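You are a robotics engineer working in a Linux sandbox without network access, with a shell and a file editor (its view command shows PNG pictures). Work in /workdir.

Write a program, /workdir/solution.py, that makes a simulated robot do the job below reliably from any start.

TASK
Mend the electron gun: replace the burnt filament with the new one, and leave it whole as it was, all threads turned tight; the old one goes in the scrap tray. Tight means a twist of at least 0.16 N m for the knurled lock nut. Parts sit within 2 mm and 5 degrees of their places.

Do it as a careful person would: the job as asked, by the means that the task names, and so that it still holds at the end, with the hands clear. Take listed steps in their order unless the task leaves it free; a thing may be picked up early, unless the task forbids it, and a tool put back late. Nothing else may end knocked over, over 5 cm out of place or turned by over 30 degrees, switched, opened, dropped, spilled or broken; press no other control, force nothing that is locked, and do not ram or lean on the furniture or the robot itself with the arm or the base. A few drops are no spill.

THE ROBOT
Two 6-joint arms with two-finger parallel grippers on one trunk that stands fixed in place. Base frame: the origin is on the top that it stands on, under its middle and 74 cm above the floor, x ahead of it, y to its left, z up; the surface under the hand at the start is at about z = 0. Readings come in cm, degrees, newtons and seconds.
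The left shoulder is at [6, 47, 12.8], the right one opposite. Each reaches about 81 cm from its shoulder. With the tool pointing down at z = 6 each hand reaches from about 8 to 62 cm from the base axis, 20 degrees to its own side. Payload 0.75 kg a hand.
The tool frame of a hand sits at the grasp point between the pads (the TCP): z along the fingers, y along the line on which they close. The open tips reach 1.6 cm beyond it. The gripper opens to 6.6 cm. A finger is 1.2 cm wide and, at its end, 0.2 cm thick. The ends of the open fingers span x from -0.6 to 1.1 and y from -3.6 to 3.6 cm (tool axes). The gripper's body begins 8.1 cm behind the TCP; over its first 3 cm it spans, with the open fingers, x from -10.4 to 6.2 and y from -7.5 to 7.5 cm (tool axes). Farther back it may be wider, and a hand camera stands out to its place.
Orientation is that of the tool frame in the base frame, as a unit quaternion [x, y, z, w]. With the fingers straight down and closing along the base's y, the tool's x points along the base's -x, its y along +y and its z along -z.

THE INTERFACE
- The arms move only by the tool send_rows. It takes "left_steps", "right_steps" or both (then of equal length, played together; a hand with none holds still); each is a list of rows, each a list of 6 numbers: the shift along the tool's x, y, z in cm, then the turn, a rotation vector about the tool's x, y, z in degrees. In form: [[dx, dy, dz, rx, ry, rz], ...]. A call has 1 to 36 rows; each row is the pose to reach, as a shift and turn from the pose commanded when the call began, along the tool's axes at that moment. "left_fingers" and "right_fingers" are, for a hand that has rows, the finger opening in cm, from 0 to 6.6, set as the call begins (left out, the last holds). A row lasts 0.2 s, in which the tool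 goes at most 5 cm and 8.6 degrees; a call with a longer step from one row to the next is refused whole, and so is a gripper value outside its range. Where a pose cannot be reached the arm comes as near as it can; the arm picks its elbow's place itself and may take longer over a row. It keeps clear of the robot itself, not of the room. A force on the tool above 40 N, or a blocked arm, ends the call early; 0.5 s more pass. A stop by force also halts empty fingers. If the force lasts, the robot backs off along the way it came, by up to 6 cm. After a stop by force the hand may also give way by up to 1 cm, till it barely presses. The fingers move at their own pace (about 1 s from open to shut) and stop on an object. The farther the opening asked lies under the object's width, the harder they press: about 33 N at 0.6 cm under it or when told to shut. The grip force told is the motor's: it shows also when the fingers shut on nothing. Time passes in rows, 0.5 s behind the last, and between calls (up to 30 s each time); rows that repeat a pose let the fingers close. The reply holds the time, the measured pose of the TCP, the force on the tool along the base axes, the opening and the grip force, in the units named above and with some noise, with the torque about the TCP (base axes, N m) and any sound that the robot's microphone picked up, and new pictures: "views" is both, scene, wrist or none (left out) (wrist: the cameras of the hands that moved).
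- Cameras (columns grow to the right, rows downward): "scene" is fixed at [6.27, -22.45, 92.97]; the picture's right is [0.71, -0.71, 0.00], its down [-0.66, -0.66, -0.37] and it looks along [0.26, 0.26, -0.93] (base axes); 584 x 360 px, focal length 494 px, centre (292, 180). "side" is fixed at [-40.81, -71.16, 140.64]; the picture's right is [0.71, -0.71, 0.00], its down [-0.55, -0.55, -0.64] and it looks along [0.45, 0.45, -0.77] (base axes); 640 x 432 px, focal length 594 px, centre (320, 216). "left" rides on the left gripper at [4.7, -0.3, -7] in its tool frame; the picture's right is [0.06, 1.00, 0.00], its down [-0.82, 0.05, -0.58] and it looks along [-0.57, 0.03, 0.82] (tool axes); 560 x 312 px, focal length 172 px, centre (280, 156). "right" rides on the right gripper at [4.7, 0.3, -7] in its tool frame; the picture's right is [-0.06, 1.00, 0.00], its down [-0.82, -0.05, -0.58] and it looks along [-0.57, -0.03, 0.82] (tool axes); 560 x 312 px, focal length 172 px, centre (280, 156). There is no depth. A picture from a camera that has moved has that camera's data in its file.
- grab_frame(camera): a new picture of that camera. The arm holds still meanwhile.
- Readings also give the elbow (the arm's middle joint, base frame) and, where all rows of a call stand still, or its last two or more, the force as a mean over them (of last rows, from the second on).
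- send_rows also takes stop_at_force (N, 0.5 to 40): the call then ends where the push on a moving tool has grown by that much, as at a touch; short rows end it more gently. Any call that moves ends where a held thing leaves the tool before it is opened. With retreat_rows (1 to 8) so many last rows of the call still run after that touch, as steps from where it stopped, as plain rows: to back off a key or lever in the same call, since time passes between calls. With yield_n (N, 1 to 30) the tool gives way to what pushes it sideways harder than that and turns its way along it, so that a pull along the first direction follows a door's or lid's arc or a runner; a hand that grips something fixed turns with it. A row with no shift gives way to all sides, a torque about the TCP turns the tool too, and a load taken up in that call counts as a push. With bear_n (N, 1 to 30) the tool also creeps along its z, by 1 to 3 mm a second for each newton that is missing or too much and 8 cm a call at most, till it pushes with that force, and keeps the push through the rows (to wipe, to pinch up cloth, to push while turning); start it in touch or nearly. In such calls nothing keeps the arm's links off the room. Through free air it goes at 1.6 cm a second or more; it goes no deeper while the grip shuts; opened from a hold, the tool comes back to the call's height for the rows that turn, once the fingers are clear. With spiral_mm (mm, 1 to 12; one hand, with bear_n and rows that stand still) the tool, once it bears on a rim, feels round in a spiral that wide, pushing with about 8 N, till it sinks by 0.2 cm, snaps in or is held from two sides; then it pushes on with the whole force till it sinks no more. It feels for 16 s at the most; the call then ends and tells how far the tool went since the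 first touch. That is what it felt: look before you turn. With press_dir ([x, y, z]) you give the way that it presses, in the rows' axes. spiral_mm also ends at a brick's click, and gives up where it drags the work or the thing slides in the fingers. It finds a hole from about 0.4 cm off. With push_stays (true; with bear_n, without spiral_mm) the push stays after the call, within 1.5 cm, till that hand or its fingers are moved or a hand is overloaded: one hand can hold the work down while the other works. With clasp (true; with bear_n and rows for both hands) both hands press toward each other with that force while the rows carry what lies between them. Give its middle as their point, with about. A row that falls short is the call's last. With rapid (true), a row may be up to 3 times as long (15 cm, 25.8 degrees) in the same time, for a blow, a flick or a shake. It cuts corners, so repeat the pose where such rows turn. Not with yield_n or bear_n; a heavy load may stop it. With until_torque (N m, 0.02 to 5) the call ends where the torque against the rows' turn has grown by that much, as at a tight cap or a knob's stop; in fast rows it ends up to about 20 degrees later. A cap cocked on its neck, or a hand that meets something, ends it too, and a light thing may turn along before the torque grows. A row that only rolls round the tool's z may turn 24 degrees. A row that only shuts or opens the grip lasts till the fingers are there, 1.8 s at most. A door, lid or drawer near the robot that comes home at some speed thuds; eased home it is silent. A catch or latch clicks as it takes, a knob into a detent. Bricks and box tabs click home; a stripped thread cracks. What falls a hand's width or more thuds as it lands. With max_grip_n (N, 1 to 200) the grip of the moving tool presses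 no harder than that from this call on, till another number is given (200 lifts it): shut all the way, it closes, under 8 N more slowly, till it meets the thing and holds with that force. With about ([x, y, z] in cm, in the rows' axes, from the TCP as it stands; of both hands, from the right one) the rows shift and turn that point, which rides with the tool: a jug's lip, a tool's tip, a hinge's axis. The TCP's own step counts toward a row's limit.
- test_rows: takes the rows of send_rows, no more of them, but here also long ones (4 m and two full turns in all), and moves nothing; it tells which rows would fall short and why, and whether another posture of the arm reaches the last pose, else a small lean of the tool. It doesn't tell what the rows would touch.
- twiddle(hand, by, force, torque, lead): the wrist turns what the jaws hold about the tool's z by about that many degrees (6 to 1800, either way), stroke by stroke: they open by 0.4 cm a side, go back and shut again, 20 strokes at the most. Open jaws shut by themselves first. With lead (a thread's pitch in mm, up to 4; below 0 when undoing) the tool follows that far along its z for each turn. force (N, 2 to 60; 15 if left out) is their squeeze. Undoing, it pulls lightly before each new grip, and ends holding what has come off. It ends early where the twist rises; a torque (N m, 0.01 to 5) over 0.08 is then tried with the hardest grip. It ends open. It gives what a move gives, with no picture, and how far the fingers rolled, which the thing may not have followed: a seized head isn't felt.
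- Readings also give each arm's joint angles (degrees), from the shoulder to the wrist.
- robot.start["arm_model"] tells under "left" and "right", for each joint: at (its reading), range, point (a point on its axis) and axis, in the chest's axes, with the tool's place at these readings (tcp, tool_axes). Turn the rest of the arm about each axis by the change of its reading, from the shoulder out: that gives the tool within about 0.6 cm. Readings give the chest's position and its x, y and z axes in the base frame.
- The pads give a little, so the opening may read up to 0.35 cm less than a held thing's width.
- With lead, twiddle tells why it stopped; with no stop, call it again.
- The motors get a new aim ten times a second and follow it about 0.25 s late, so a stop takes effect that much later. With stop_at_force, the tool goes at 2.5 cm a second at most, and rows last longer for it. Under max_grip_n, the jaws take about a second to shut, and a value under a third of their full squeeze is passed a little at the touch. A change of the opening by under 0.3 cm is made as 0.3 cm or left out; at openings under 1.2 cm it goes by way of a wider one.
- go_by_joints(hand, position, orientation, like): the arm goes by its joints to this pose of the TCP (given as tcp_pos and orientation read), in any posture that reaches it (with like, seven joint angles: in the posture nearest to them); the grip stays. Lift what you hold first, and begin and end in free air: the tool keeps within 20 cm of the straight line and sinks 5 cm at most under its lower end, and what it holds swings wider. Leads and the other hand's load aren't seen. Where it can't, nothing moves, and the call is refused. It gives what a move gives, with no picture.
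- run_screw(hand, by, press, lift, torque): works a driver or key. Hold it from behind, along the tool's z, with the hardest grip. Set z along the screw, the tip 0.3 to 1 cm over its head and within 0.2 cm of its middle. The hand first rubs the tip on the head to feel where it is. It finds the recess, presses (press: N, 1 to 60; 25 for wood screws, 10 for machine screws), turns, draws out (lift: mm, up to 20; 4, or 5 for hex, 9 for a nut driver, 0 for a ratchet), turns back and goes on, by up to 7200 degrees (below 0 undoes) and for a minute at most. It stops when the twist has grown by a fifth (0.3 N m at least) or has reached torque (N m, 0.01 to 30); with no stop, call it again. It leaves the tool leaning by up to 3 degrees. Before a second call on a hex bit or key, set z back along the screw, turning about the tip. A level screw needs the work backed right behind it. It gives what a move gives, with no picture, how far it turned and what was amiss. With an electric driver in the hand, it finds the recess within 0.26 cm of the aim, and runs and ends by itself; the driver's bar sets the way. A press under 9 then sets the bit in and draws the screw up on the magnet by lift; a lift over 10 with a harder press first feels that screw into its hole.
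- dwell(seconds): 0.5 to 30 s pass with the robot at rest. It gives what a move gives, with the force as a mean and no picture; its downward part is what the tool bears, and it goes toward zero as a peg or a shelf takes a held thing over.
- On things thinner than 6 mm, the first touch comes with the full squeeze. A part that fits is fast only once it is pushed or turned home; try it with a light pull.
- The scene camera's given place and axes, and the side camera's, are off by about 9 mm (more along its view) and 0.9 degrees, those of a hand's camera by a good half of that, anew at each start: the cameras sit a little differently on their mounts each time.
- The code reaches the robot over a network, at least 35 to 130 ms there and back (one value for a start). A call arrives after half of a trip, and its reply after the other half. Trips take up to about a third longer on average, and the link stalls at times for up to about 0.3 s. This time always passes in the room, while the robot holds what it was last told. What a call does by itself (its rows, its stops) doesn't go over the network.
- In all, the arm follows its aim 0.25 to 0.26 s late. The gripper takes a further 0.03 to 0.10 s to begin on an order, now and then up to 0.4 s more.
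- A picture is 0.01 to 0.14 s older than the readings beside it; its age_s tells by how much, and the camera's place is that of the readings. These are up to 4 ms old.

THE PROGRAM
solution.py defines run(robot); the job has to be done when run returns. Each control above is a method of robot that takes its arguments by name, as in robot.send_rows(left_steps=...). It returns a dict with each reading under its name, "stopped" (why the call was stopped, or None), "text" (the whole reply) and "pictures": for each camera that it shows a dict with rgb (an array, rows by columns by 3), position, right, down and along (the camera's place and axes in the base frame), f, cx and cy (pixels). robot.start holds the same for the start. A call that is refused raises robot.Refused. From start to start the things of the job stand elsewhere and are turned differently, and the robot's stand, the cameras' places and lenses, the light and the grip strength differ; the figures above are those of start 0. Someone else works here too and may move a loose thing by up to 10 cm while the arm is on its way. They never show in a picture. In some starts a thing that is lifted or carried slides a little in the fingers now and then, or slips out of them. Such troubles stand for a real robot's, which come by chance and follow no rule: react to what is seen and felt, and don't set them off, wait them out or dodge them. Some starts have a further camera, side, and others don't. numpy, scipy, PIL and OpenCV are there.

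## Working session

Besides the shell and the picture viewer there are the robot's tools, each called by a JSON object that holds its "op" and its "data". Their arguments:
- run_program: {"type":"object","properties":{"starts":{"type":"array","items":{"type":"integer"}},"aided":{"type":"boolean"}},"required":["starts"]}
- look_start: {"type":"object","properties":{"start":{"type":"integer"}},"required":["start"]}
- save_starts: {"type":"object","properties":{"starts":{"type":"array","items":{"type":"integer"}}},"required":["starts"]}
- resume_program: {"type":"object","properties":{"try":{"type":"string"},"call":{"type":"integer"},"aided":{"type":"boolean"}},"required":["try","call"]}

Start 0 reads:
t: 0.0
left_tcp_pos: [31.74, 15.58, 27.28]
left_orientation: [0.002, 1.0, 0.009, -0.007]
left_force: [0.8, -0.5, -0.6]
left_ft_torque: [-0.03, -0.02, 0.03]
left_width: 6.6
left_grip_force: 0.1
left_joint angles: [50.7, 11.3, 0.0, 66.8, 0.0, 103.2, 50.4]
left_elbow: [13.39, 37.89, 41.1]
right_tcp_pos: [33.42, -11.09, 24.99]
right_orientation: [-0.004, 1.0, -0.008, -0.007]
right_force: [-0.6, -0.5, -1.2]
right_ft_torque: [-0.06, -0.01, -0.02]
right_width: 6.6
right_grip_force: 0.0
right_joint angles: [52.6, 20.9, 0.0, 57.1, 0.1, 103.2, 52.1]
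right_elbow: [15.89, -34.09, 38.71]
chest position: [-0.01, -0.0, 12.79]
chest axes: [[1.0, -0.0002, 0.0], [0.0002, 1.0, 0.0], [0.0, 0.0, 1.0]]
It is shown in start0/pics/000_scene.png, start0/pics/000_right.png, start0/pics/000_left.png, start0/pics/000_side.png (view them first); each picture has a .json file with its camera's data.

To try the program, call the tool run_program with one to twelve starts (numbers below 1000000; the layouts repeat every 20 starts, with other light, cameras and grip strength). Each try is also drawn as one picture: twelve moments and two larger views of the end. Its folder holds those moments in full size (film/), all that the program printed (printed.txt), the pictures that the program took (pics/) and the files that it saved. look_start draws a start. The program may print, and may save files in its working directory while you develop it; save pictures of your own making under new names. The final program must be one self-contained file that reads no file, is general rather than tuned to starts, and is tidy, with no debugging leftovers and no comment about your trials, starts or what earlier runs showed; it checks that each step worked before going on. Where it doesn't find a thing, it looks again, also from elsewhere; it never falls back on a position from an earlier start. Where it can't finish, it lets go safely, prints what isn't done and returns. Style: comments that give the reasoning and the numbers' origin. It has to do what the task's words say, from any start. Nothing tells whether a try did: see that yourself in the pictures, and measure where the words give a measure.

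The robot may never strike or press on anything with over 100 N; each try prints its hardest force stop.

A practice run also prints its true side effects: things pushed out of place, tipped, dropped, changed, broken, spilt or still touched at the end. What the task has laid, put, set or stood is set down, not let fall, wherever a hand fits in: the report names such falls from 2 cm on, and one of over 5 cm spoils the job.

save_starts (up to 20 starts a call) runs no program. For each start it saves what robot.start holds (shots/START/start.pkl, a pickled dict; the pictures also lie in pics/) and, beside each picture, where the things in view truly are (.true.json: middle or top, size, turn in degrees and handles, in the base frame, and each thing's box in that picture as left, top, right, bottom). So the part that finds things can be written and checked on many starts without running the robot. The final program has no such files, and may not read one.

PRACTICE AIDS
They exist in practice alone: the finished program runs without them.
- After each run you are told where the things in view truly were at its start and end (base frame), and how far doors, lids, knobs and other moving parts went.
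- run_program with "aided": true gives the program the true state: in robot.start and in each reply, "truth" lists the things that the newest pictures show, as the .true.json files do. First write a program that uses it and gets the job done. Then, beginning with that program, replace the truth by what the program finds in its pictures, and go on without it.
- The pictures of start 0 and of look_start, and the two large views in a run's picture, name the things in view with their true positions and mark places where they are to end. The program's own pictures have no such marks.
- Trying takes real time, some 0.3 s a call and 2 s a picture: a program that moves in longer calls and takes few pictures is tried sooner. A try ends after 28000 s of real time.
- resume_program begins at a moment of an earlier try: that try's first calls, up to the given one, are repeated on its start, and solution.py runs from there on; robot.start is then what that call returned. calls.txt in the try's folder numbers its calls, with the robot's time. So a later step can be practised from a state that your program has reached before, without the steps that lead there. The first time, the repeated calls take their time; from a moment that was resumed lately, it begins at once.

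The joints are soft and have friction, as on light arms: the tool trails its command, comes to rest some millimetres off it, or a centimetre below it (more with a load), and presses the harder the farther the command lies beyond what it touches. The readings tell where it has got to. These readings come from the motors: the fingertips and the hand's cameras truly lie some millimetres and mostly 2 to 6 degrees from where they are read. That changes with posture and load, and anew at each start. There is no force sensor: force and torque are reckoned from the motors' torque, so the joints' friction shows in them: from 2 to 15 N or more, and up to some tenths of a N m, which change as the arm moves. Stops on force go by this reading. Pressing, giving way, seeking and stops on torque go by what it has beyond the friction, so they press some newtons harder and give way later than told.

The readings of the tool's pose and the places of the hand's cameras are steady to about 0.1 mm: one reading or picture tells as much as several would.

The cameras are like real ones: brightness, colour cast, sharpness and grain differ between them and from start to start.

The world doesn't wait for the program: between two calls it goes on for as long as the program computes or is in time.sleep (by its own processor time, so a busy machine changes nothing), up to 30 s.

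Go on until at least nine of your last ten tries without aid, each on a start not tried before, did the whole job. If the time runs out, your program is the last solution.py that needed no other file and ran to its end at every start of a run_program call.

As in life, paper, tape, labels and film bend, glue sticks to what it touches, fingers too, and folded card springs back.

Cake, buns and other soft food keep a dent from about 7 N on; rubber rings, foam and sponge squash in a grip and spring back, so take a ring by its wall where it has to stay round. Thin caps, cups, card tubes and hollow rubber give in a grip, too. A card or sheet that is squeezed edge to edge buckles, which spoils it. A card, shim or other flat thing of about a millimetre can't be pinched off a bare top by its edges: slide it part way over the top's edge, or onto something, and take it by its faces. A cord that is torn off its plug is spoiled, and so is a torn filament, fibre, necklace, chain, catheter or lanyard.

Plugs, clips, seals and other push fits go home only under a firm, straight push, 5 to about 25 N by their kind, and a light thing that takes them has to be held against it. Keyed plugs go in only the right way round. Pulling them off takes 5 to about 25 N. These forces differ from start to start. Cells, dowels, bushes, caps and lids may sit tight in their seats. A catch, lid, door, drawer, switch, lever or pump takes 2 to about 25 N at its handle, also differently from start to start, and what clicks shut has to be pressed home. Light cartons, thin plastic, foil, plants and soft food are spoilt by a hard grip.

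```bash
cd /workdir; ls -laR . | head -60; cat start0/pics/*.json
```

```text
.:
total 16
drwxr-xr-x  4 agent agent 4096 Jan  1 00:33 .
drwxr-xr-x 22 root  root  4096 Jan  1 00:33 ..
drwxr-xr-x  2 agent agent 4096 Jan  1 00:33 pics
drwxr-xr-x  3 agent agent 4096 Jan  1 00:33 start0

./pics:
total 8
drwxr-xr-x 2 agent agent 4096 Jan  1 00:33 .
drwxr-xr-x 4 agent agent 4096 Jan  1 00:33 ..

./start0:
total 12
drwxr-xr-x 3 agent agent 4096 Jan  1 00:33 .
drwxr-xr-x 4 agent agent 4096 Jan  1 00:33 ..
drwxr-xr-x 2 agent agent 4096 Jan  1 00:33 pics

./start0/pics:
total 1180
drwxr-xr-x 2 agent agent   4096 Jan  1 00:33 .
drwxr-xr-x 3 agent agent   4096 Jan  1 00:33 ..
-rw-r--r-- 1 agent agent    192 Jan  1  1970 000_left.json
-rw-r--r-- 1 agent agent 213985 Jan  1  1970 000_left.png
-rw-r--r-- 1 agent agent    197 Jan  1  1970 000_right.json
-rw-r--r-- 1 agent agent 223915 Jan  1  1970 000_right.png
-rw-r--r-- 1 agent agent    195 Jan  1  1970 000_scene.json
-rw-r--r-- 1 agent agent 312634 Jan  1  1970 000_scene.png
-rw-r--r-- 1 agent agent    198 Jan  1  1970 000_side.json
-rw-r--r-- 1 agent agent 423546 Jan  1  1970 000_side.png
{"position": [27.05, 15.23, 34.39], "right": [-0.056, 0.9983, 0.019], "down": [0.8257, 0.0356, 0.5629], "along": [0.5613, 0.0473, -0.8262], "f": 172.3, "cx": 280.0, "cy": 156.0, "age_s": 0.04}{"position": [28.76, -10.79, 32.04], "right": [0.0498, 0.9986, -0.0162], "down": [0.8256, -0.0321, 0.5632], "along": [0.562, -0.0414, -0.8261], "f": 172.3, "cx": 280.0, "cy": 156.0, "age_s": 0.022}{"position": [6.27, -22.45, 92.97], "right": [0.7074, -0.7068, 0.0], "down": [-0.6567, -0.6572, -0.3699], "along": [0.2615, 0.2617, -0.9291], "f": 494.5, "cx": 292.0, "cy": 180.0, "age_s": 0.119}{"position": [-40.81, -71.16, 140.64], "right": [0.7058, -0.7084, 0.0],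 "down": [-0.5471, -0.5452, -0.6352], "along": [0.4499, 0.4483, -0.7724], "f": 593.5, "cx": 320.0, "cy": 216.0, "age_s": 0.065}
```

View /workdir/start0/pics/000_scene.png

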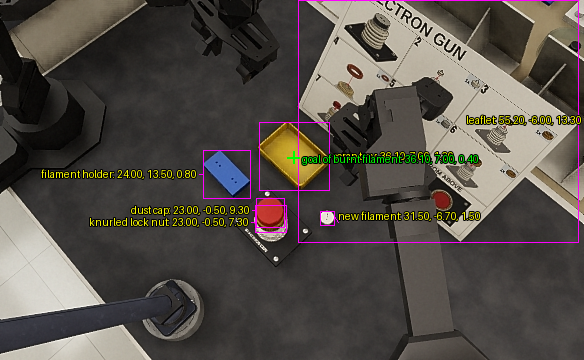

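View /workdir/start0/pics/000_right.png

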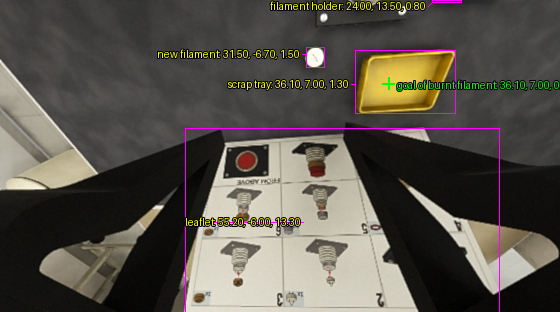

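View /workdir/start0/pics/000_left.png

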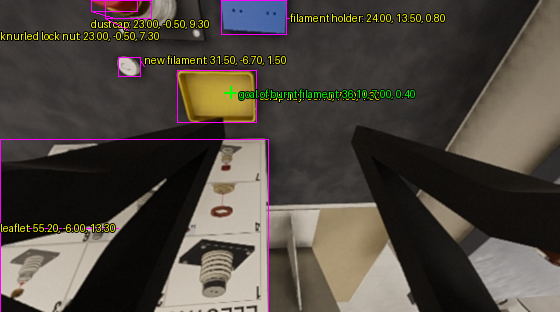

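View /workdir/start0/pics/000_side.png

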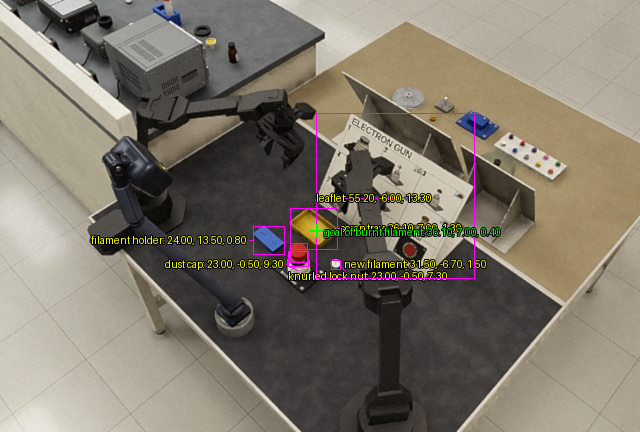

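{"op": "save_starts", "data": {"starts": [0,1,2,3,4,5,6,7,8,9,10,11,12,13,14,15,16,17,18,19]}}

```text
shots/0: start.pkl, pics/000_scene.true.json, pics/000_right.true.json, pics/000_left.true.json, pics/000_side.true.json
shots/1: start.pkl, pics/000_scene.true.json, pics/000_right.true.json, pics/000_left.true.json, pics/000_side.true.json
shots/2: start.pkl, pics/000_scene.true.json, pics/000_right.true.json, pics/000_left.true.json, pics/000_side.true.json
shots/3: start.pkl, pics/000_scene.true.json, pics/000_right.true.json, pics/000_left.true.json, pics/000_side.true.json
shots/4: start.pkl, pics/000_scene.true.json, pics/000_right.true.json, pics/000_left.true.json, pics/000_side.true.json
shots/5: start.pkl, pics/000_scene.true.json, pics/000_right.true.json, pics/000_left.true.json, pics/000_side.true.json
shots/6: start.pkl, pics/000_scene.true.json, pics/000_right.true.json, pics/000_left.true.json, pics/000_side.true.json
shots/7: start.pkl, pics/000_scene.true.json, pics/000_right.true.json, pics/000_left.true.json, pics/000_side.true.json
shots/8: start.pkl, pics/000_scene.true.json, pics/000_right.true.json, pics/000_left.true.json, pics/000_side.true.json
shots/9: start.pkl, pics/000_scene.true.json, pics/000_right.true.json, pics/000_left.true.json, pics/000_side.true.json
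shots/10: start.pkl, pics/000_scene.true.json, pics/000_right.true.json, pics/000_left.true.json, pics/000_side.true.json
shots/11: start.pkl, pics/000_scene.true.json, pics/000_right.true.json, pics/000_left.true.json, pics/000_side.true.json
shots/12: start.pkl, pics/000_scene.true.json, pics/000_right.true.json, pics/000_left.true.json, pics/000_side.true.json
shots/13: start.pkl, pics/000_scene.true.json, pics/000_right.true.json, pics/000_left.true.json, pics/000_side.true.json
shots/14: start.pkl, pics/000_scene.true.json, pics/000_right.true.json, pics/000_left.true.json, pics/000_side.true.json
shots/15: start.pkl, pics/000_scene.true.json, pics/000_right.true.json, pics/000_left.true.json, pics/000_side.true.json
shots/16: start.pkl, pics/000_scene.true.json, pics/000_right.true.json, pics/000_left.true.json, pics/000_side.true.json
shots/17: start.pkl, pics/000_scene.true.json, pics/000_right.true.json, pics/000_left.true.json, pics/000_side.true.json
shots/18: start.pkl, pics/000_scene.true.json, pics/000_right.true.json, pics/000_left.true.json, pics/000_side.true.json
shots/19: start.pkl, pics/000_scene.true.json, pics/000_right.true.json, pics/000_left.true.json, pics/000_side.true.json
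```

```bash
cd /workdir; ls -R shots | head -40; cat shots/0/pics/*.true.json; nproc; free -g; python3 -V; pip list 2>/dev/null
```

```text
shots:
0
1
10
11
12
13
14
15
16
17
18
19
2
3
4
5
6
7
8
9

shots/0:
pics
start.pkl

shots/0/pics:
000_left.json
000_left.png
000_left.true.json
000_right.json
000_right.png
000_right.true.json
000_scene.json
000_scene.png
000_scene.true.json
000_side.json
000_side.png
000_side.true.json

{"time_s": 0.0, "things": [{"name": "new filament", "centre": [31.5, -6.7, 1.5], "size": [2.6, 2.6, 3.0], "yaw": -143.0, "tilt": 0, "foot_top_z": [0.0, 3.0], "box": [118, 57, 140, 76]}, {"name": "dust cap", "centre": [23.0, -0.5, 9.3], "size": [4.7, 4.7, 2.1], "yaw": -90.0, "tilt": 0, "foot_top_z": [8.2, 10.3], "box": [91, 0, 137, 11]}, {"name": "knurled lock nut", "centre": [23.0, -0.5, 7.3], "size": [5.4, 5.4, 1.8], "yaw": -90.0, "tilt": 0, "foot_top_z": [6.4, 8.2], "box": [105, 0, 151, 18]}, {"name": "scrap", "top": [36.1, 7.0, 0.4], "size": [11.4, 7.9], "yaw": -90.0}, {"name": "leaflet", "centre": [55.2, -6.0, 13.3], "size": [42.0, 19.3, 26.5], "yaw": -88.0, "tilt": 0, "foot_top_z": [0.0, 26.5], "box": [0, 139, 268, 312]}, {"name": "filament holder", "centre": [24.0, 13.5, 0.8], "size": [9.0, 4.4, 1.6], "yaw": -91.0, "tilt": 0, "foot_top_z": [0.0, 1.6], "box": [221, 0, 286, 34]}, {"name": "scrap tray", "centre": [36.1, 7.0, 1.3], "size": [12.0, 8.5, 2.6], "yaw": -90.0, "tilt": 0, "foot_top_z": [0.0, 2.6], "box": [177, 70, 256, 122]}]}{"time_s": 0.0, "things": [{"name": "new filament", "centre": [31.5, -6.7, 1.5], "size": [2.6, 2.6, 3.0], "yaw": -143.0, "tilt": 0, "foot_top_z": [0.0, 3.0], "box": [306, 47, 324, 67]}, {"name": "dust cap", "centre": [23.0, -0.5, 9.3], "size": [4.7, 4.7, 2.1], "yaw": -90.0, "tilt": 0, "foot_top_z": [8.2, 10.3]}, {"name":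 "knurled lock nut", "centre": [23.0, -0.5, 7.3], "size": [5.4, 5.4, 1.8], "yaw": -90.0, "tilt": 0, "foot_top_z": [6.4, 8.2]}, {"name": "scrap", "top": [36.1, 7.0, 0.4], "size": [11.4, 7.9], "yaw": -90.0}, {"name": "leaflet", "centre": [55.2, -6.0, 13.3], "size": [42.0, 19.3, 26.5], "yaw": -88.0, "tilt": 0, "foot_top_z": [0.0, 26.5], "box": [185, 128, 499, 312]}, {"name": "filament holder", "centre": [24.0, 13.5, 0.8], "size": [9.0, 4.4, 1.6], "yaw": -91.0, "tilt": 0, "foot_top_z": [0.0, 1.6], "box": [432, 0, 461, 2]}, {"name": "scrap tray", "centre": [36.1, 7.0, 1.3], "size": [12.0, 8.5, 2.6], "yaw": -90.0, "tilt": 0, "foot_top_z": [0.0, 2.6], "box": [355, 50, 455, 113]}]}{"time_s": 0.0, "things": [{"name": "new filament", "centre": [31.5, -6.7, 1.5], "size": [2.6, 2.6, 3.0], "yaw": -143.0, "tilt": 0, "foot_top_z": [0.0, 3.0], "box": [320, 211, 334, 225]}, {"name": "dust cap", "centre": [23.0, -0.5, 9.3], "size": [4.7, 4.7, 2.1], "yaw": -90.0, "tilt": 0, "foot_top_z": [8.2, 10.3], "box": [256, 198, 284, 227]}, {"name": "knurled lock nut", "centre": [23.0, -0.5, 7.3], "size": [5.4, 5.4, 1.8], "yaw": -90.0, "tilt": 0, "foot_top_z": [6.4, 8.2], "box": [255, 205, 286, 232]}, {"name": "scrap", "top": [36.1, 7.0, 0.4], "size": [11.4, 7.9], "yaw": -90.0}, {"name": "leaflet", "centre": [55.2, -6.0, 13.3], "size": [42.0, 19.3, 26.5], "yaw": -88.0, "tilt": 0, "foot_top_z": [0.0, 26.5], "box": [298, 0, 578, 242]}, {"name": "filament holder", "centre": [24.0, 13.5, 0.8], "size": [9.0, 4.4, 1.6], "yaw": -91.0, "tilt": 0, "foot_top_z": [0.0, 1.6], "box": [203, 150, 250, 198]}, {"name": "scrap tray", "centre": [36.1, 7.0, 1.3], "size": [12.0, 8.5, 2.6], "yaw": -90.0, "tilt": 0, "foot_top_z": [0.0, 2.6], "box": [259, 122, 329, 190]}]}{"time_s": 0.0, "things": [{"name": "new filament",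 "centre": [31.5, -6.7, 1.5], "size": [2.6, 2.6, 3.0], "yaw": -143.0, "tilt": 0, "foot_top_z": [0.0, 3.0], "box": [331, 260, 340, 269]}, {"name": "dust cap", "centre": [23.0, -0.5, 9.3], "size": [4.7, 4.7, 2.1], "yaw": -90.0, "tilt": 0, "foot_top_z": [8.2, 10.3], "box": [290, 243, 307, 262]}, {"name": "knurled lock nut", "centre": [23.0, -0.5, 7.3], "size": [5.4, 5.4, 1.8], "yaw": -90.0, "tilt": 0, "foot_top_z": [6.4, 8.2], "box": [288, 251, 308, 266]}, {"name": "scrap", "top": [36.1, 7.0, 0.4], "size": [11.4, 7.9], "yaw": -90.0}, {"name": "leaflet", "centre": [55.2, -6.0, 13.3], "size": [42.0, 19.3, 26.5], "yaw": -88.0, "tilt": 0, "foot_top_z": [0.0, 26.5], "box": [316, 113, 474, 278]}, {"name": "filament holder", "centre": [24.0, 13.5, 0.8], "size": [9.0, 4.4, 1.6], "yaw": -91.0, "tilt": 0, "foot_top_z": [0.0, 1.6], "box": [253, 226, 284, 254]}, {"name": "scrap tray", "centre": [36.1, 7.0, 1.3], "size": [12.0, 8.5, 2.6], "yaw": -90.0, "tilt": 0, "foot_top_z": [0.0, 2.6], "box": [290, 208, 337, 249]}]}2
               total        used        free      shared  buff/cache   available
Mem:               3           0           3           0           0           3
Swap:              0           0           0
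Python 3.13.15
```

```bash
cd /workdir; cat > /tmp/a.py <<'E'
import pickle, json, glob, numpy as np
from PIL import Image
for s in range(20):
    d=pickle.load(open(f'shots/{s}/start.pkl','rb'))
    if s==0:
        for k,v in d.items():
            if k!='pictures': print(k, v)
    t=json.load(open(f'shots/{s}/pics/000_scene.true.json'))
    print(s, list(d['pictures']), d['left_tcp_pos'], d['right_tcp_pos'], d['chest position'] if 'chest position' in d else '')
    for th in t['things']:
        print('    ', th['name'], th.get('centre',th.get('top')), th['size'], th['yaw'])
ims=[Image.open(f'shots/{s}/pics/000_scene.png') for s in range(20)]
print([i.size for i in ims])
for k in range(2):
    W=Image.new('RGB',(584*3,360*4))
    for j,i in enumerate(ims[k*10:k*10+10]): W.paste(i,((j%3)*584,(j//3)*360))
    W.save(f'/tmp/sc{k}.png')
E
python3 /tmp/a.py
```

```text
stopped None
text t: 0.0
left_tcp_pos: [31.74, 15.58, 27.28]
left_orientation: [0.002, 1.0, 0.009, -0.007]
left_force: [0.8, -0.5, -0.6]
left_ft_torque: [-0.03, -0.02, 0.03]
left_width: 6.6
left_grip_force: 0.1
left_joint angles: [50.7, 11.3, 0.0, 66.8, 0.0, 103.2, 50.4]
left_elbow: [13.39, 37.89, 41.1]
right_tcp_pos: [33.42, -11.09, 24.99]
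right_orientation: [-0.004, 1.0, -0.008, -0.007]
right_force: [-0.6, -0.5, -1.2]
right_ft_torque: [-0.06, -0.01, -0.02]
right_width: 6.6
right_grip_force: 0.0
right_joint angles: [52.6, 20.9, 0.0, 57.1, 0.1, 103.2, 52.1]
right_elbow: [15.89, -34.09, 38.71]
chest position: [-0.01, -0.0, 12.79]
chest axes: [[1.0, -0.0002, 0.0], [0.0002, 1.0, 0.0], [0.0, 0.0, 1.0]]
t 0.0
left_tcp_pos [31.74, 15.58, 27.28]
left_orientation [0.002, 1.0, 0.009, -0.007]
left_force [0.8, -0.5, -0.6]
left_ft_torque [-0.03, -0.02, 0.03]
left_width 6.6
left_grip_force 0.1
left_joint angles [50.7, 11.3, 0.0, 66.8, 0.0, 103.2, 50.4]
left_elbow [13.39, 37.89, 41.1]
right_tcp_pos [33.42, -11.09, 24.99]
right_orientation [-0.004, 1.0, -0.008, -0.007]
right_force [-0.6, -0.5, -1.2]
right_ft_torque [-0.06, -0.01, -0.02]
right_width 6.6
right_grip_force 0.0
right_joint angles [52.6, 20.9, 0.0, 57.1, 0.1, 103.2, 52.1]
right_elbow [15.89, -34.09, 38.71]
chest position [-0.01, -0.0, 12.79]
chest axes [[1.0, -0.0002, 0.0], [0.0002, 1.0, 0.0], [0.0, 0.0, 1.0]]
arm_model {'left': {'at': [50.68, 11.26, 0.01, 66.83, 0.0, 103.23, 50.4], 'range': [[-175.0, 175.0], [-104.0, 70.0], [0.0, 0.0], [2.0, 178.0], [-175.0, 175.0], [-105.0, 126.0], [-175.0, 175.0]], 'point': [[6.0, 47.0, -4.8], [6.0, 47.0, 0.0], [6.0, 47.0, 0.0], [13.41, 37.95, 28.26], [25.81, 22.81, 32.39], [32.01, 15.24, 34.45], [31.86, 15.43, 23.98]], 'axis': [[0.0, 0.0, -1.0], [0.7736, 0.6337, 0.0], [0.0, 0.0, 0.0], [0.7736, 0.6337, 0.0], [-0.62, 0.757, -0.2063], [0.7736, 0.6336, -0.0001], [0.0147, -0.0178, 0.9997]], 'slides': [False, False, False, False, False, False, False], 'tcp': [31.73, 15.6, 14.48], 'tool_axes': [[-0.9999, 0.0039, 0.0139], [0.0042, 0.9998, 0.0177], [-0.0139, 0.0178, -0.9997]]}, 'right': {'at': [52.6, 20.89, 0.0, 57.08, 0.12, 103.23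, 52.06], 'range': [[-175.0, 175.0], [-104.0, 70.0], [0.0, 0.0], [2.0, 178.0], [-175.0, 175.0], [-105.0, 126.0], [-175.0, 175.0]], 'point': [[6.0, -47.0, -4.8], [6.0, -47.0, 0.0], [6.0, -47.0, 0.0], [15.88, -34.08, 25.91], [27.76, -18.54, 30.08], [33.7, -10.77, 32.16], [33.55, -10.93, 21.69]], 'axis': [[0.0, 0.0, 1.0], [-0.7944, 0.6073, 0.0], [0.0, 0.0, 0.0], [-0.7944, 0.6073, 0.0], [0.594, 0.777, 0.2084], [-0.7947, 0.607, 0.002], [-0.0143, -0.0155, -0.9998]], 'slides': [False, False, False, False, False, False, False], 'tcp': [33.42, -11.08, 12.19], 'tool_axes': [[-0.9999, -0.0091, 0.0137], [-0.0093, 0.9998, -0.0153], [-0.0135, -0.0155, -0.9998]]}}
0 ['scene', 'right', 'left', 'side'] [31.74, 15.58, 27.28] [33.42, -11.09, 24.99] [-0.01, -0.0, 12.79]
     new filament [31.5, -6.7, 1.5] [2.6, 2.6, 3.0] -143.0
     dust cap [23.0, -0.5, 9.3] [4.7, 4.7, 2.1] -90.0
     knurled lock nut [23.0, -0.5, 7.3] [5.4, 5.4, 1.8] -90.0
     scrap [36.1, 7.0, 0.4] [11.4, 7.9] -90.0
     leaflet [55.2, -6.0, 13.3] [42.0, 19.3, 26.5] -88.0
     filament holder [24.0, 13.5, 0.8] [9.0, 4.4, 1.6] -91.0
     scrap tray [36.1, 7.0, 1.3] [12.0, 8.5, 2.6] -90.0
1 ['scene', 'right', 'left', 'side'] [26.44, 11.73, 29.39] [32.73, -12.98, 25.05] [-0.01, 0.01, 12.82]
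     new filament [32.3, -2.4, 1.5] [2.6, 2.6, 3.0] -5.0
     dust cap [23.0, -0.5, 9.3] [4.7, 4.7, 2.1] -90.0
     knurled lock nut [23.0, -0.5, 7.3] [5.4, 5.4, 1.8] -90.0
     scrap [36.0, 22.6, 0.4] [11.4, 7.9] -84.0
     leaflet [53.5, -10.6, 13.3] [42.0, 19.3, 26.5] -84.0
     filament holder [23.1, 17.3, 0.8] [9.0, 4.4, 1.6] -82.0
     scrap tray [36.0, 22.6, 1.3] [12.0, 8.5, 2.6] -84.0
2 ['scene', 'right', 'left', 'side'] [30.71, 17.62, 25.08] [27.84, -7.12, 27.13] [-0.0, 0.01, 12.79]
     new filament [9.1, 3.9, 1.5] [2.6, 2.6, 3.0] 164.0
     dust cap [18.0, -0.5, 9.3] [4.7, 4.7, 2.1] -90.0
     knurled lock nut [18.0, -0.5, 7.3] [5.4, 5.4, 1.8] -90.0
     scrap [31.4, 17.1, 0.4] [11.4, 7.9] -76.0
     leaflet [41.1, -12.7, 13.3] [42.0, 19.3, 26.5] -91.0
     scrap tray [31.4, 17.1, 1.3] [12.0, 8.5, 2.6] -76.0
     filament holder [19.7, 18.4, 0.8] [9.0, 4.4, 1.6] -114.0
3 ['scene', 'right', 'left', 'side'] [31.09, 16.88, 29.07] [26.82, -10.6, 29.63] [0.0, 0.0, 12.82]
     new filament [15.7, -0.7, 1.3] [2.6, 2.6, 3.0] 89.0
     dust cap [23.0, -0.5, 9.3] [4.7, 4.7, 2.1] -90.0
     knurled lock nut [23.0, -0.5, 7.3] [5.4, 5.4, 1.8] -90.0
     scrap [35.0, 17.4, 0.4] [11.4, 7.9] -90.0
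     scrap tray [35.0, 17.4, 1.3] [12.0, 8.5, 2.6] -90.0
     filament holder [25.3, 17.7, 0.8] [9.0, 4.4, 1.6] -109.0
     leaflet [53.5, 2.8, 13.3] [42.0, 19.3, 26.5] -96.0
4 ['scene', 'right', 'left', 'side'] [28.54, 21.04, 29.18] [34.47, -7.03, 24.91] [0.0, 0.0, 12.81]
     new filament [26.8, 3.9, 1.5] [2.6, 2.6, 3.0] 146.0
     dust cap [18.0, -0.5, 9.3] [4.7, 4.7, 2.1] -90.0
     knurled lock nut [18.0, -0.5, 7.3] [5.4, 5.4, 1.8] -90.0
     scrap [36.4, 17.1, 0.4] [11.4, 7.9] -108.0
     leaflet [46.3, -14.1, 13.3] [42.0, 19.3, 26.5] -82.0
     filament holder [21.2, 16.7, 0.8] [9.0, 4.4, 1.6] -91.0
     scrap tray [36.4, 17.1, 1.3] [12.0, 8.5, 2.6] -108.0
5 ['scene', 'right', 'left', 'side'] [28.08, 21.63, 30.38] [35.02, -4.82, 23.81] [0.01, 0.01, 12.78]
     new filament [17.3, -5.2, 1.5] [2.6, 2.6, 3.0] -43.0
     dust cap [23.0, 4.5, 9.3] [4.7, 4.7, 2.1] -90.0
     knurled lock nut [23.0, 4.5, 7.3] [5.4, 5.4, 1.8] -90.0
     scrap [12.8, 21.0, 0.4] [11.4, 7.9] -95.0
     leaflet [45.4, 12.3, 13.3] [42.0, 19.3, 26.5] -72.0
     filament holder [24.5, 21.1, 0.8] [9.0, 4.4, 1.6] -102.0
     scrap tray [12.8, 21.0, 1.3] [12.0, 8.5, 2.6] -95.0
6 ['scene', 'right', 'left', 'side'] [30.77, 17.5, 25.1] [33.36, -11.29, 24.96] [0.01, -0.01, 12.79]
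     new filament [27.1, -3.3, 2.5] [2.6, 2.6, 3.0] -25.0
     dust cap [23.0, -0.5, 9.3] [4.7, 4.7, 2.1] -90.0
     knurled lock nut [23.0, -0.5, 7.3] [5.4, 5.4, 1.8] -90.0
     scrap [31.8, 16.3, 0.4] [11.4, 7.9] -85.0
     scrap tray [31.8, 16.3, 1.3] [12.0, 8.5, 2.6] -85.0
     filament holder [21.8, 19.6, 0.8] [9.0, 4.4, 1.6] -95.0
     leaflet [53.7, 8.4, 13.3] [42.0, 19.3, 26.5] -88.0
7 ['scene', 'right', 'left', 'side'] [34.96, 22.93, 25.14] [34.11, -8.48, 24.9] [-0.02, 0.01, 12.79]
     new filament [20.4, 8.1, 1.5] [2.6, 2.6, 3.0] -45.0
     dust cap [23.0, -0.5, 9.3] [4.7, 4.7, 2.1] -90.0
     knurled lock nut [23.0, -0.5, 7.3] [5.4, 5.4, 1.8] -90.0
     scrap [36.0, 12.2, 0.4] [11.4, 7.9] -84.0
     scrap tray [36.0, 12.2, 1.3] [12.0, 8.5, 2.6] -84.0
     filament holder [23.3, 16.6, 0.8] [9.0, 4.4, 1.6] -122.0
     leaflet [54.2, 4.1, 13.3] [42.0, 19.3, 26.5] -87.0
8 ['scene', 'right', 'left', 'side'] [29.89, 19.06, 25.16] [34.49, -6.96, 24.92] [0.01, -0.0, 12.8]
     new filament [25.3, -5.2, 1.5] [2.6, 2.6, 3.0] -163.0
     dust cap [23.0, 4.5, 9.3] [4.7, 4.7, 2.1] -90.0
     knurled lock nut [23.0, 4.5, 7.3] [5.4, 5.4, 1.8] -90.0
     scrap [33.5, 21.1, 0.4] [11.4, 7.9] 88.0
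     scrap tray [33.5, 21.1, 1.3] [12.0, 8.5, 2.6] 88.0
     leaflet [52.4, 2.5, 13.3] [42.0, 19.3, 26.5] -91.0
     filament holder [15.2, 13.4, 0.8] [9.0, 4.4, 1.6] -105.0
9 ['scene', 'right', 'left', 'side'] [38.25, 30.29, 25.14] [34.53, -6.86, 24.95] [-0.0, 0.01, 12.8]
     new filament [11.2, 12.9, 1.3] [2.6, 2.6, 3.0] -180.0
     dust cap [23.0, -0.5, 9.3] [4.7, 4.7, 2.1] -90.0
     knurled lock nut [23.0, -0.5, 7.3] [5.4, 5.4, 1.8] -90.0
     scrap [34.8, 15.8, 0.4] [11.4, 7.9] 77.0
     leaflet [53.2, -2.8, 13.3] [42.0, 19.3, 26.5] -92.0
     scrap tray [34.8, 15.8, 1.3] [12.0, 8.5, 2.6] 77.0
     filament holder [23.1, 20.7, 0.8] [9.0, 4.4, 1.6] -106.0Traceback (most recent call last):
  File "/tmp/a.py", line 11, in <module>
    print('    ', th['name'], th.get('centre',th.get('top')), th['size'], th['yaw'])
                                                              ~~^^^^^^^^
KeyError: 'size'
```

View /tmp/sc0.png

```text
The path /tmp/sc0.png does not exist. Please provide a valid path.
```

View /tmp/sc1.png

```text
The path /tmp/sc1.png does not exist. Please provide a valid path.
```

```bash
cd /workdir; cat > /tmp/a.py <<'E'
import pickle, json, glob, numpy as np
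from PIL import Image
for s in range(10,20):
    d=pickle.load(open(f'shots/{s}/start.pkl','rb'))
    t=json.load(open(f'shots/{s}/pics/000_scene.true.json'))
    print(s, list(d['pictures']), d['left_tcp_pos'], d['right_tcp_pos'], d['chest position'] if 'chest position' in d else '')
    for th in t['things']:
        if th['name'] in('scrap',): continue
        print('    ', th['name'], th.get('centre',th.get('top')), th.get('size'), th.get('yaw'), th.get('tilt'), th if 'size' not in th else '')
ims=[Image.open(f'shots/{s}/pics/000_scene.png') for s in range(20)]
print([i.size for i in ims])
for k in range(2):
    W=Image.new('RGB',(584*3,360*4))
    for j,i in enumerate(ims[k*10:k*10+10]): W.paste(i,((j%3)*584,(j//3)*360))
    W.save(f'/tmp/sc{k}.png')
E
python3 /tmp/a.py
```

```text
10 ['scene', 'right', 'left', 'side'] [29.8, 19.03, 25.11] [28.66, -1.61, 24.91] [0.0, -0.01, 12.78]
     new filament [20.3, -0.1, 2.5] [2.6, 2.6, 3.0] 96.0 0 
     dust cap [23.0, 4.5, 9.3] [4.7, 4.7, 2.1] -90.0 0 
     knurled lock nut [23.0, 4.5, 7.3] [5.4, 5.4, 1.8] -90.0 0 
     scrap tray [32.2, 20.9, 1.3] [12.0, 8.5, 2.6] -125.0 0 
     filament holder [19.3, 22.8, 0.8] [9.0, 4.4, 1.6] -88.0 0 
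     leaflet [55.1, 10.7, 13.3] [42.0, 19.3, 26.5] -86.0 0 
11 ['scene', 'right', 'left', 'side'] [29.79, 19.12, 31.0] [34.83, -5.25, 24.97] [-0.0, -0.0, 12.81]
     new filament [15.7, 14.2, 1.5] [2.6, 2.6, 3.0] 75.0 0 
     dust cap [23.0, -0.5, 9.3] [4.7, 4.7, 2.1] -90.0 0 
     knurled lock nut [23.0, -0.5, 7.3] [5.4, 5.4, 1.8] -90.0 0 
     leaflet [55.5, 1.2, 13.3] [42.0, 19.3, 26.5] -87.0 0 
     filament holder [25.5, 15.1, 0.8] [9.0, 4.4, 1.6] -88.0 0 
     scrap tray [37.0, 20.2, 1.3] [12.0, 8.5, 2.6] -67.0 0 
12 ['scene', 'right', 'left', 'side'] [31.24, 16.52, 25.07] [33.26, -11.61, 25.0] [-0.01, 0.02, 12.82]
     new filament [25.0, -5.5, 2.5] [2.6, 2.6, 3.0] 142.0 0 
     dust cap [23.0, -0.5, 9.3] [4.7, 4.7, 2.1] -90.0 0 
     knurled lock nut [23.0, -0.5, 7.3] [5.4, 5.4, 1.8] -90.0 0 
     scrap tray [35.2, 15.7, 1.3] [12.0, 8.5, 2.6] -88.0 0 
     filament holder [24.2, 13.2, 0.8] [9.0, 4.4, 1.6] -99.0 0 
     leaflet [52.1, 1.0, 13.3] [42.0, 19.3, 26.5] -91.0 0 
13 ['scene', 'right', 'left', 'side'] [32.77, 13.12, 25.06] [32.75, -13.01, 24.98] [0.0, -0.01, 12.8]
     new filament [34.5, -3.0, 1.5] [2.6, 2.6, 3.0] 112.0 0 
     dust cap [23.0, -0.5, 9.3] [4.7, 4.7, 2.1] -90.0 0 
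     knurled lock nut [23.0, -0.5, 7.3] [5.4, 5.4, 1.8] -90.0 0 
     scrap tray [36.5, 7.1, 1.3] [12.0, 8.5, 2.6] -91.0 0 
     filament holder [25.4, 15.2, 0.8] [9.0, 4.4, 1.6] -69.0 0 
     leaflet [53.9, -3.6, 13.3] [42.0, 19.3, 26.5] -93.0 0 
14 ['scene', 'right', 'left', 'side'] [29.86, 18.92, 25.15] [32.98, -12.46, 25.06] [0.0, -0.01, 12.83]
     new filament [21.6, -8.3, 1.3] [2.6, 2.6, 3.0] -7.0 33 
     dust cap [23.0, -0.5, 9.3] [4.7, 4.7, 2.1] -90.0 0 
     knurled lock nut [23.0, -0.5, 7.3] [5.4, 5.4, 1.8] -90.0 0 
     scrap tray [33.9, 20.6, 1.3] [12.0, 8.5, 2.6] -92.0 0 
     filament holder [18.6, 13.4, 0.8] [9.0, 4.4, 1.6] -130.0 0 
     leaflet [55.7, -1.6, 13.3] [42.0, 19.3, 26.5] -88.0 0 
15 ['scene', 'right', 'left', 'side'] [34.29, 24.0, 25.12] [34.17, -8.29, 24.97] [0.0, 0.0, 12.79]
     new filament [16.0, 13.2, 1.5] [2.6, 2.6, 3.0] -139.0 0 
     dust cap [23.0, -0.5, 9.3] [4.7, 4.7, 2.1] -90.0 0 
     knurled lock nut [23.0, -0.5, 7.3] [5.4, 5.4, 1.8] -90.0 0 
     scrap tray [34.8, 15.2, 1.3] [12.0, 8.5, 2.6] -96.0 0 
     filament holder [25.2, 12.6, 0.8] [9.0, 4.4, 1.6] -95.0 0 
     leaflet [53.7, 10.4, 13.3] [42.0, 19.3, 26.5] -94.0 0 
16 ['scene', 'right', 'left', 'side'] [38.41, 35.47, 25.2] [30.03, -46.96, 32.39] [0.01, 0.02, 12.81]
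     new filament [36.1, 9.7, 1.5] [2.6, 2.6, 3.0] -144.0 0 
     dust cap [23.0, 4.5, 9.3] [4.7, 4.7, 2.1] -90.0 0 
     knurled lock nut [23.0, 4.5, 7.3] [5.4, 5.4, 1.8] -90.0 0 
     scrap tray [37.6, 23.7, 1.3] [12.0, 8.5, 2.6] -86.0 0 
     filament holder [23.5, 24.4, 0.8] [9.0, 4.4, 1.6] -121.0 0 
     leaflet [54.1, -2.7, 13.3] [42.0, 19.3, 26.5] -90.0 0 
     curing box door [45.7, 78.9, 25.2] None None None {'name': 'curing box door', 'centre': [45.7, 78.9, 25.2], 'handles': [[49.5, 85.3, 25.2]], 'moves': 'turns', 'axis': [0.0, 0.0, -1.0], 'pivot': [45.9, 70.2, 17.6], 'now': 0.0, 'shut_open': [0.0, 110.0]}
17 ['scene', 'right', 'left', 'side'] [26.75, 10.93, 29.18] [34.02, -8.97, 24.98] [-0.01, -0.0, 12.8]
     new filament [10.1, 3.6, 1.5] [2.6, 2.6, 3.0] -163.0 0 
     dust cap [23.0, -0.5, 9.3] [4.7, 4.7, 2.1] -90.0 0 
     knurled lock nut [23.0, -0.5, 7.3] [5.4, 5.4, 1.8] -90.0 0 
     scrap tray [34.4, 6.2, 1.3] [12.0, 8.5, 2.6] -74.0 0 
     filament holder [19.3, 17.8, 0.8] [9.0, 4.4, 1.6] -83.0 0 
     leaflet [54.3, 9.4, 13.3] [42.0, 19.3, 26.5] -84.0 0 
18 ['scene', 'right', 'left', 'side'] [34.41, 23.8, 25.13] [33.82, -9.63, 24.99] [0.0, -0.0, 12.81]
     new filament [19.6, 4.4, 2.5] [2.6, 2.6, 3.0] 124.0 0 
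     dust cap [18.0, -0.5, 9.3] [4.7, 4.7, 2.1] -90.0 0 
     knurled lock nut [18.0, -0.5, 7.3] [5.4, 5.4, 1.8] -90.0 0 
     leaflet [48.5, -7.5, 13.3] [42.0, 19.3, 26.5] -87.0 0 
     filament holder [30.9, 3.1, 0.8] [9.0, 4.4, 1.6] -97.0 0 
     scrap tray [20.2, 20.1, 1.3] [12.0, 8.5, 2.6] -92.0 0 
     leaflet [72.6, 9.5, 13.3] [42.0, 19.3, 26.5] 90.0 0 
19 ['scene', 'right', 'left', 'side'] [29.79, 19.11, 25.1] [34.35, -7.69, 24.94] [0.01, -0.01, 12.8]
     new filament [22.1, 5.1, 2.5] [2.6, 2.6, 3.0] -36.0 0 
     dust cap [18.0, -0.5, 9.3] [4.7, 4.7, 2.1] -90.0 0 
     knurled lock nut [18.0, -0.5, 7.3] [5.4, 5.4, 1.8] -90.0 0 
     leaflet [47.9, -12.3, 13.3] [42.0, 19.3, 26.5] -81.0 0 
     scrap tray [32.8, 19.6, 1.3] [12.0, 8.5, 2.6] -84.0 0 
     filament holder [17.7, 13.3, 0.8] [9.0, 4.4, 1.6] -80.0 0 
[(584, 360), (584, 360), (584, 360), (584, 360), (584, 360), (584, 360), (584, 360), (584, 360), (584, 360), (584, 360), (584, 360), (584, 360), (584, 360), (584, 360), (584, 360), (584, 360), (584, 360), (584, 360), (584, 360), (584, 360)]
```

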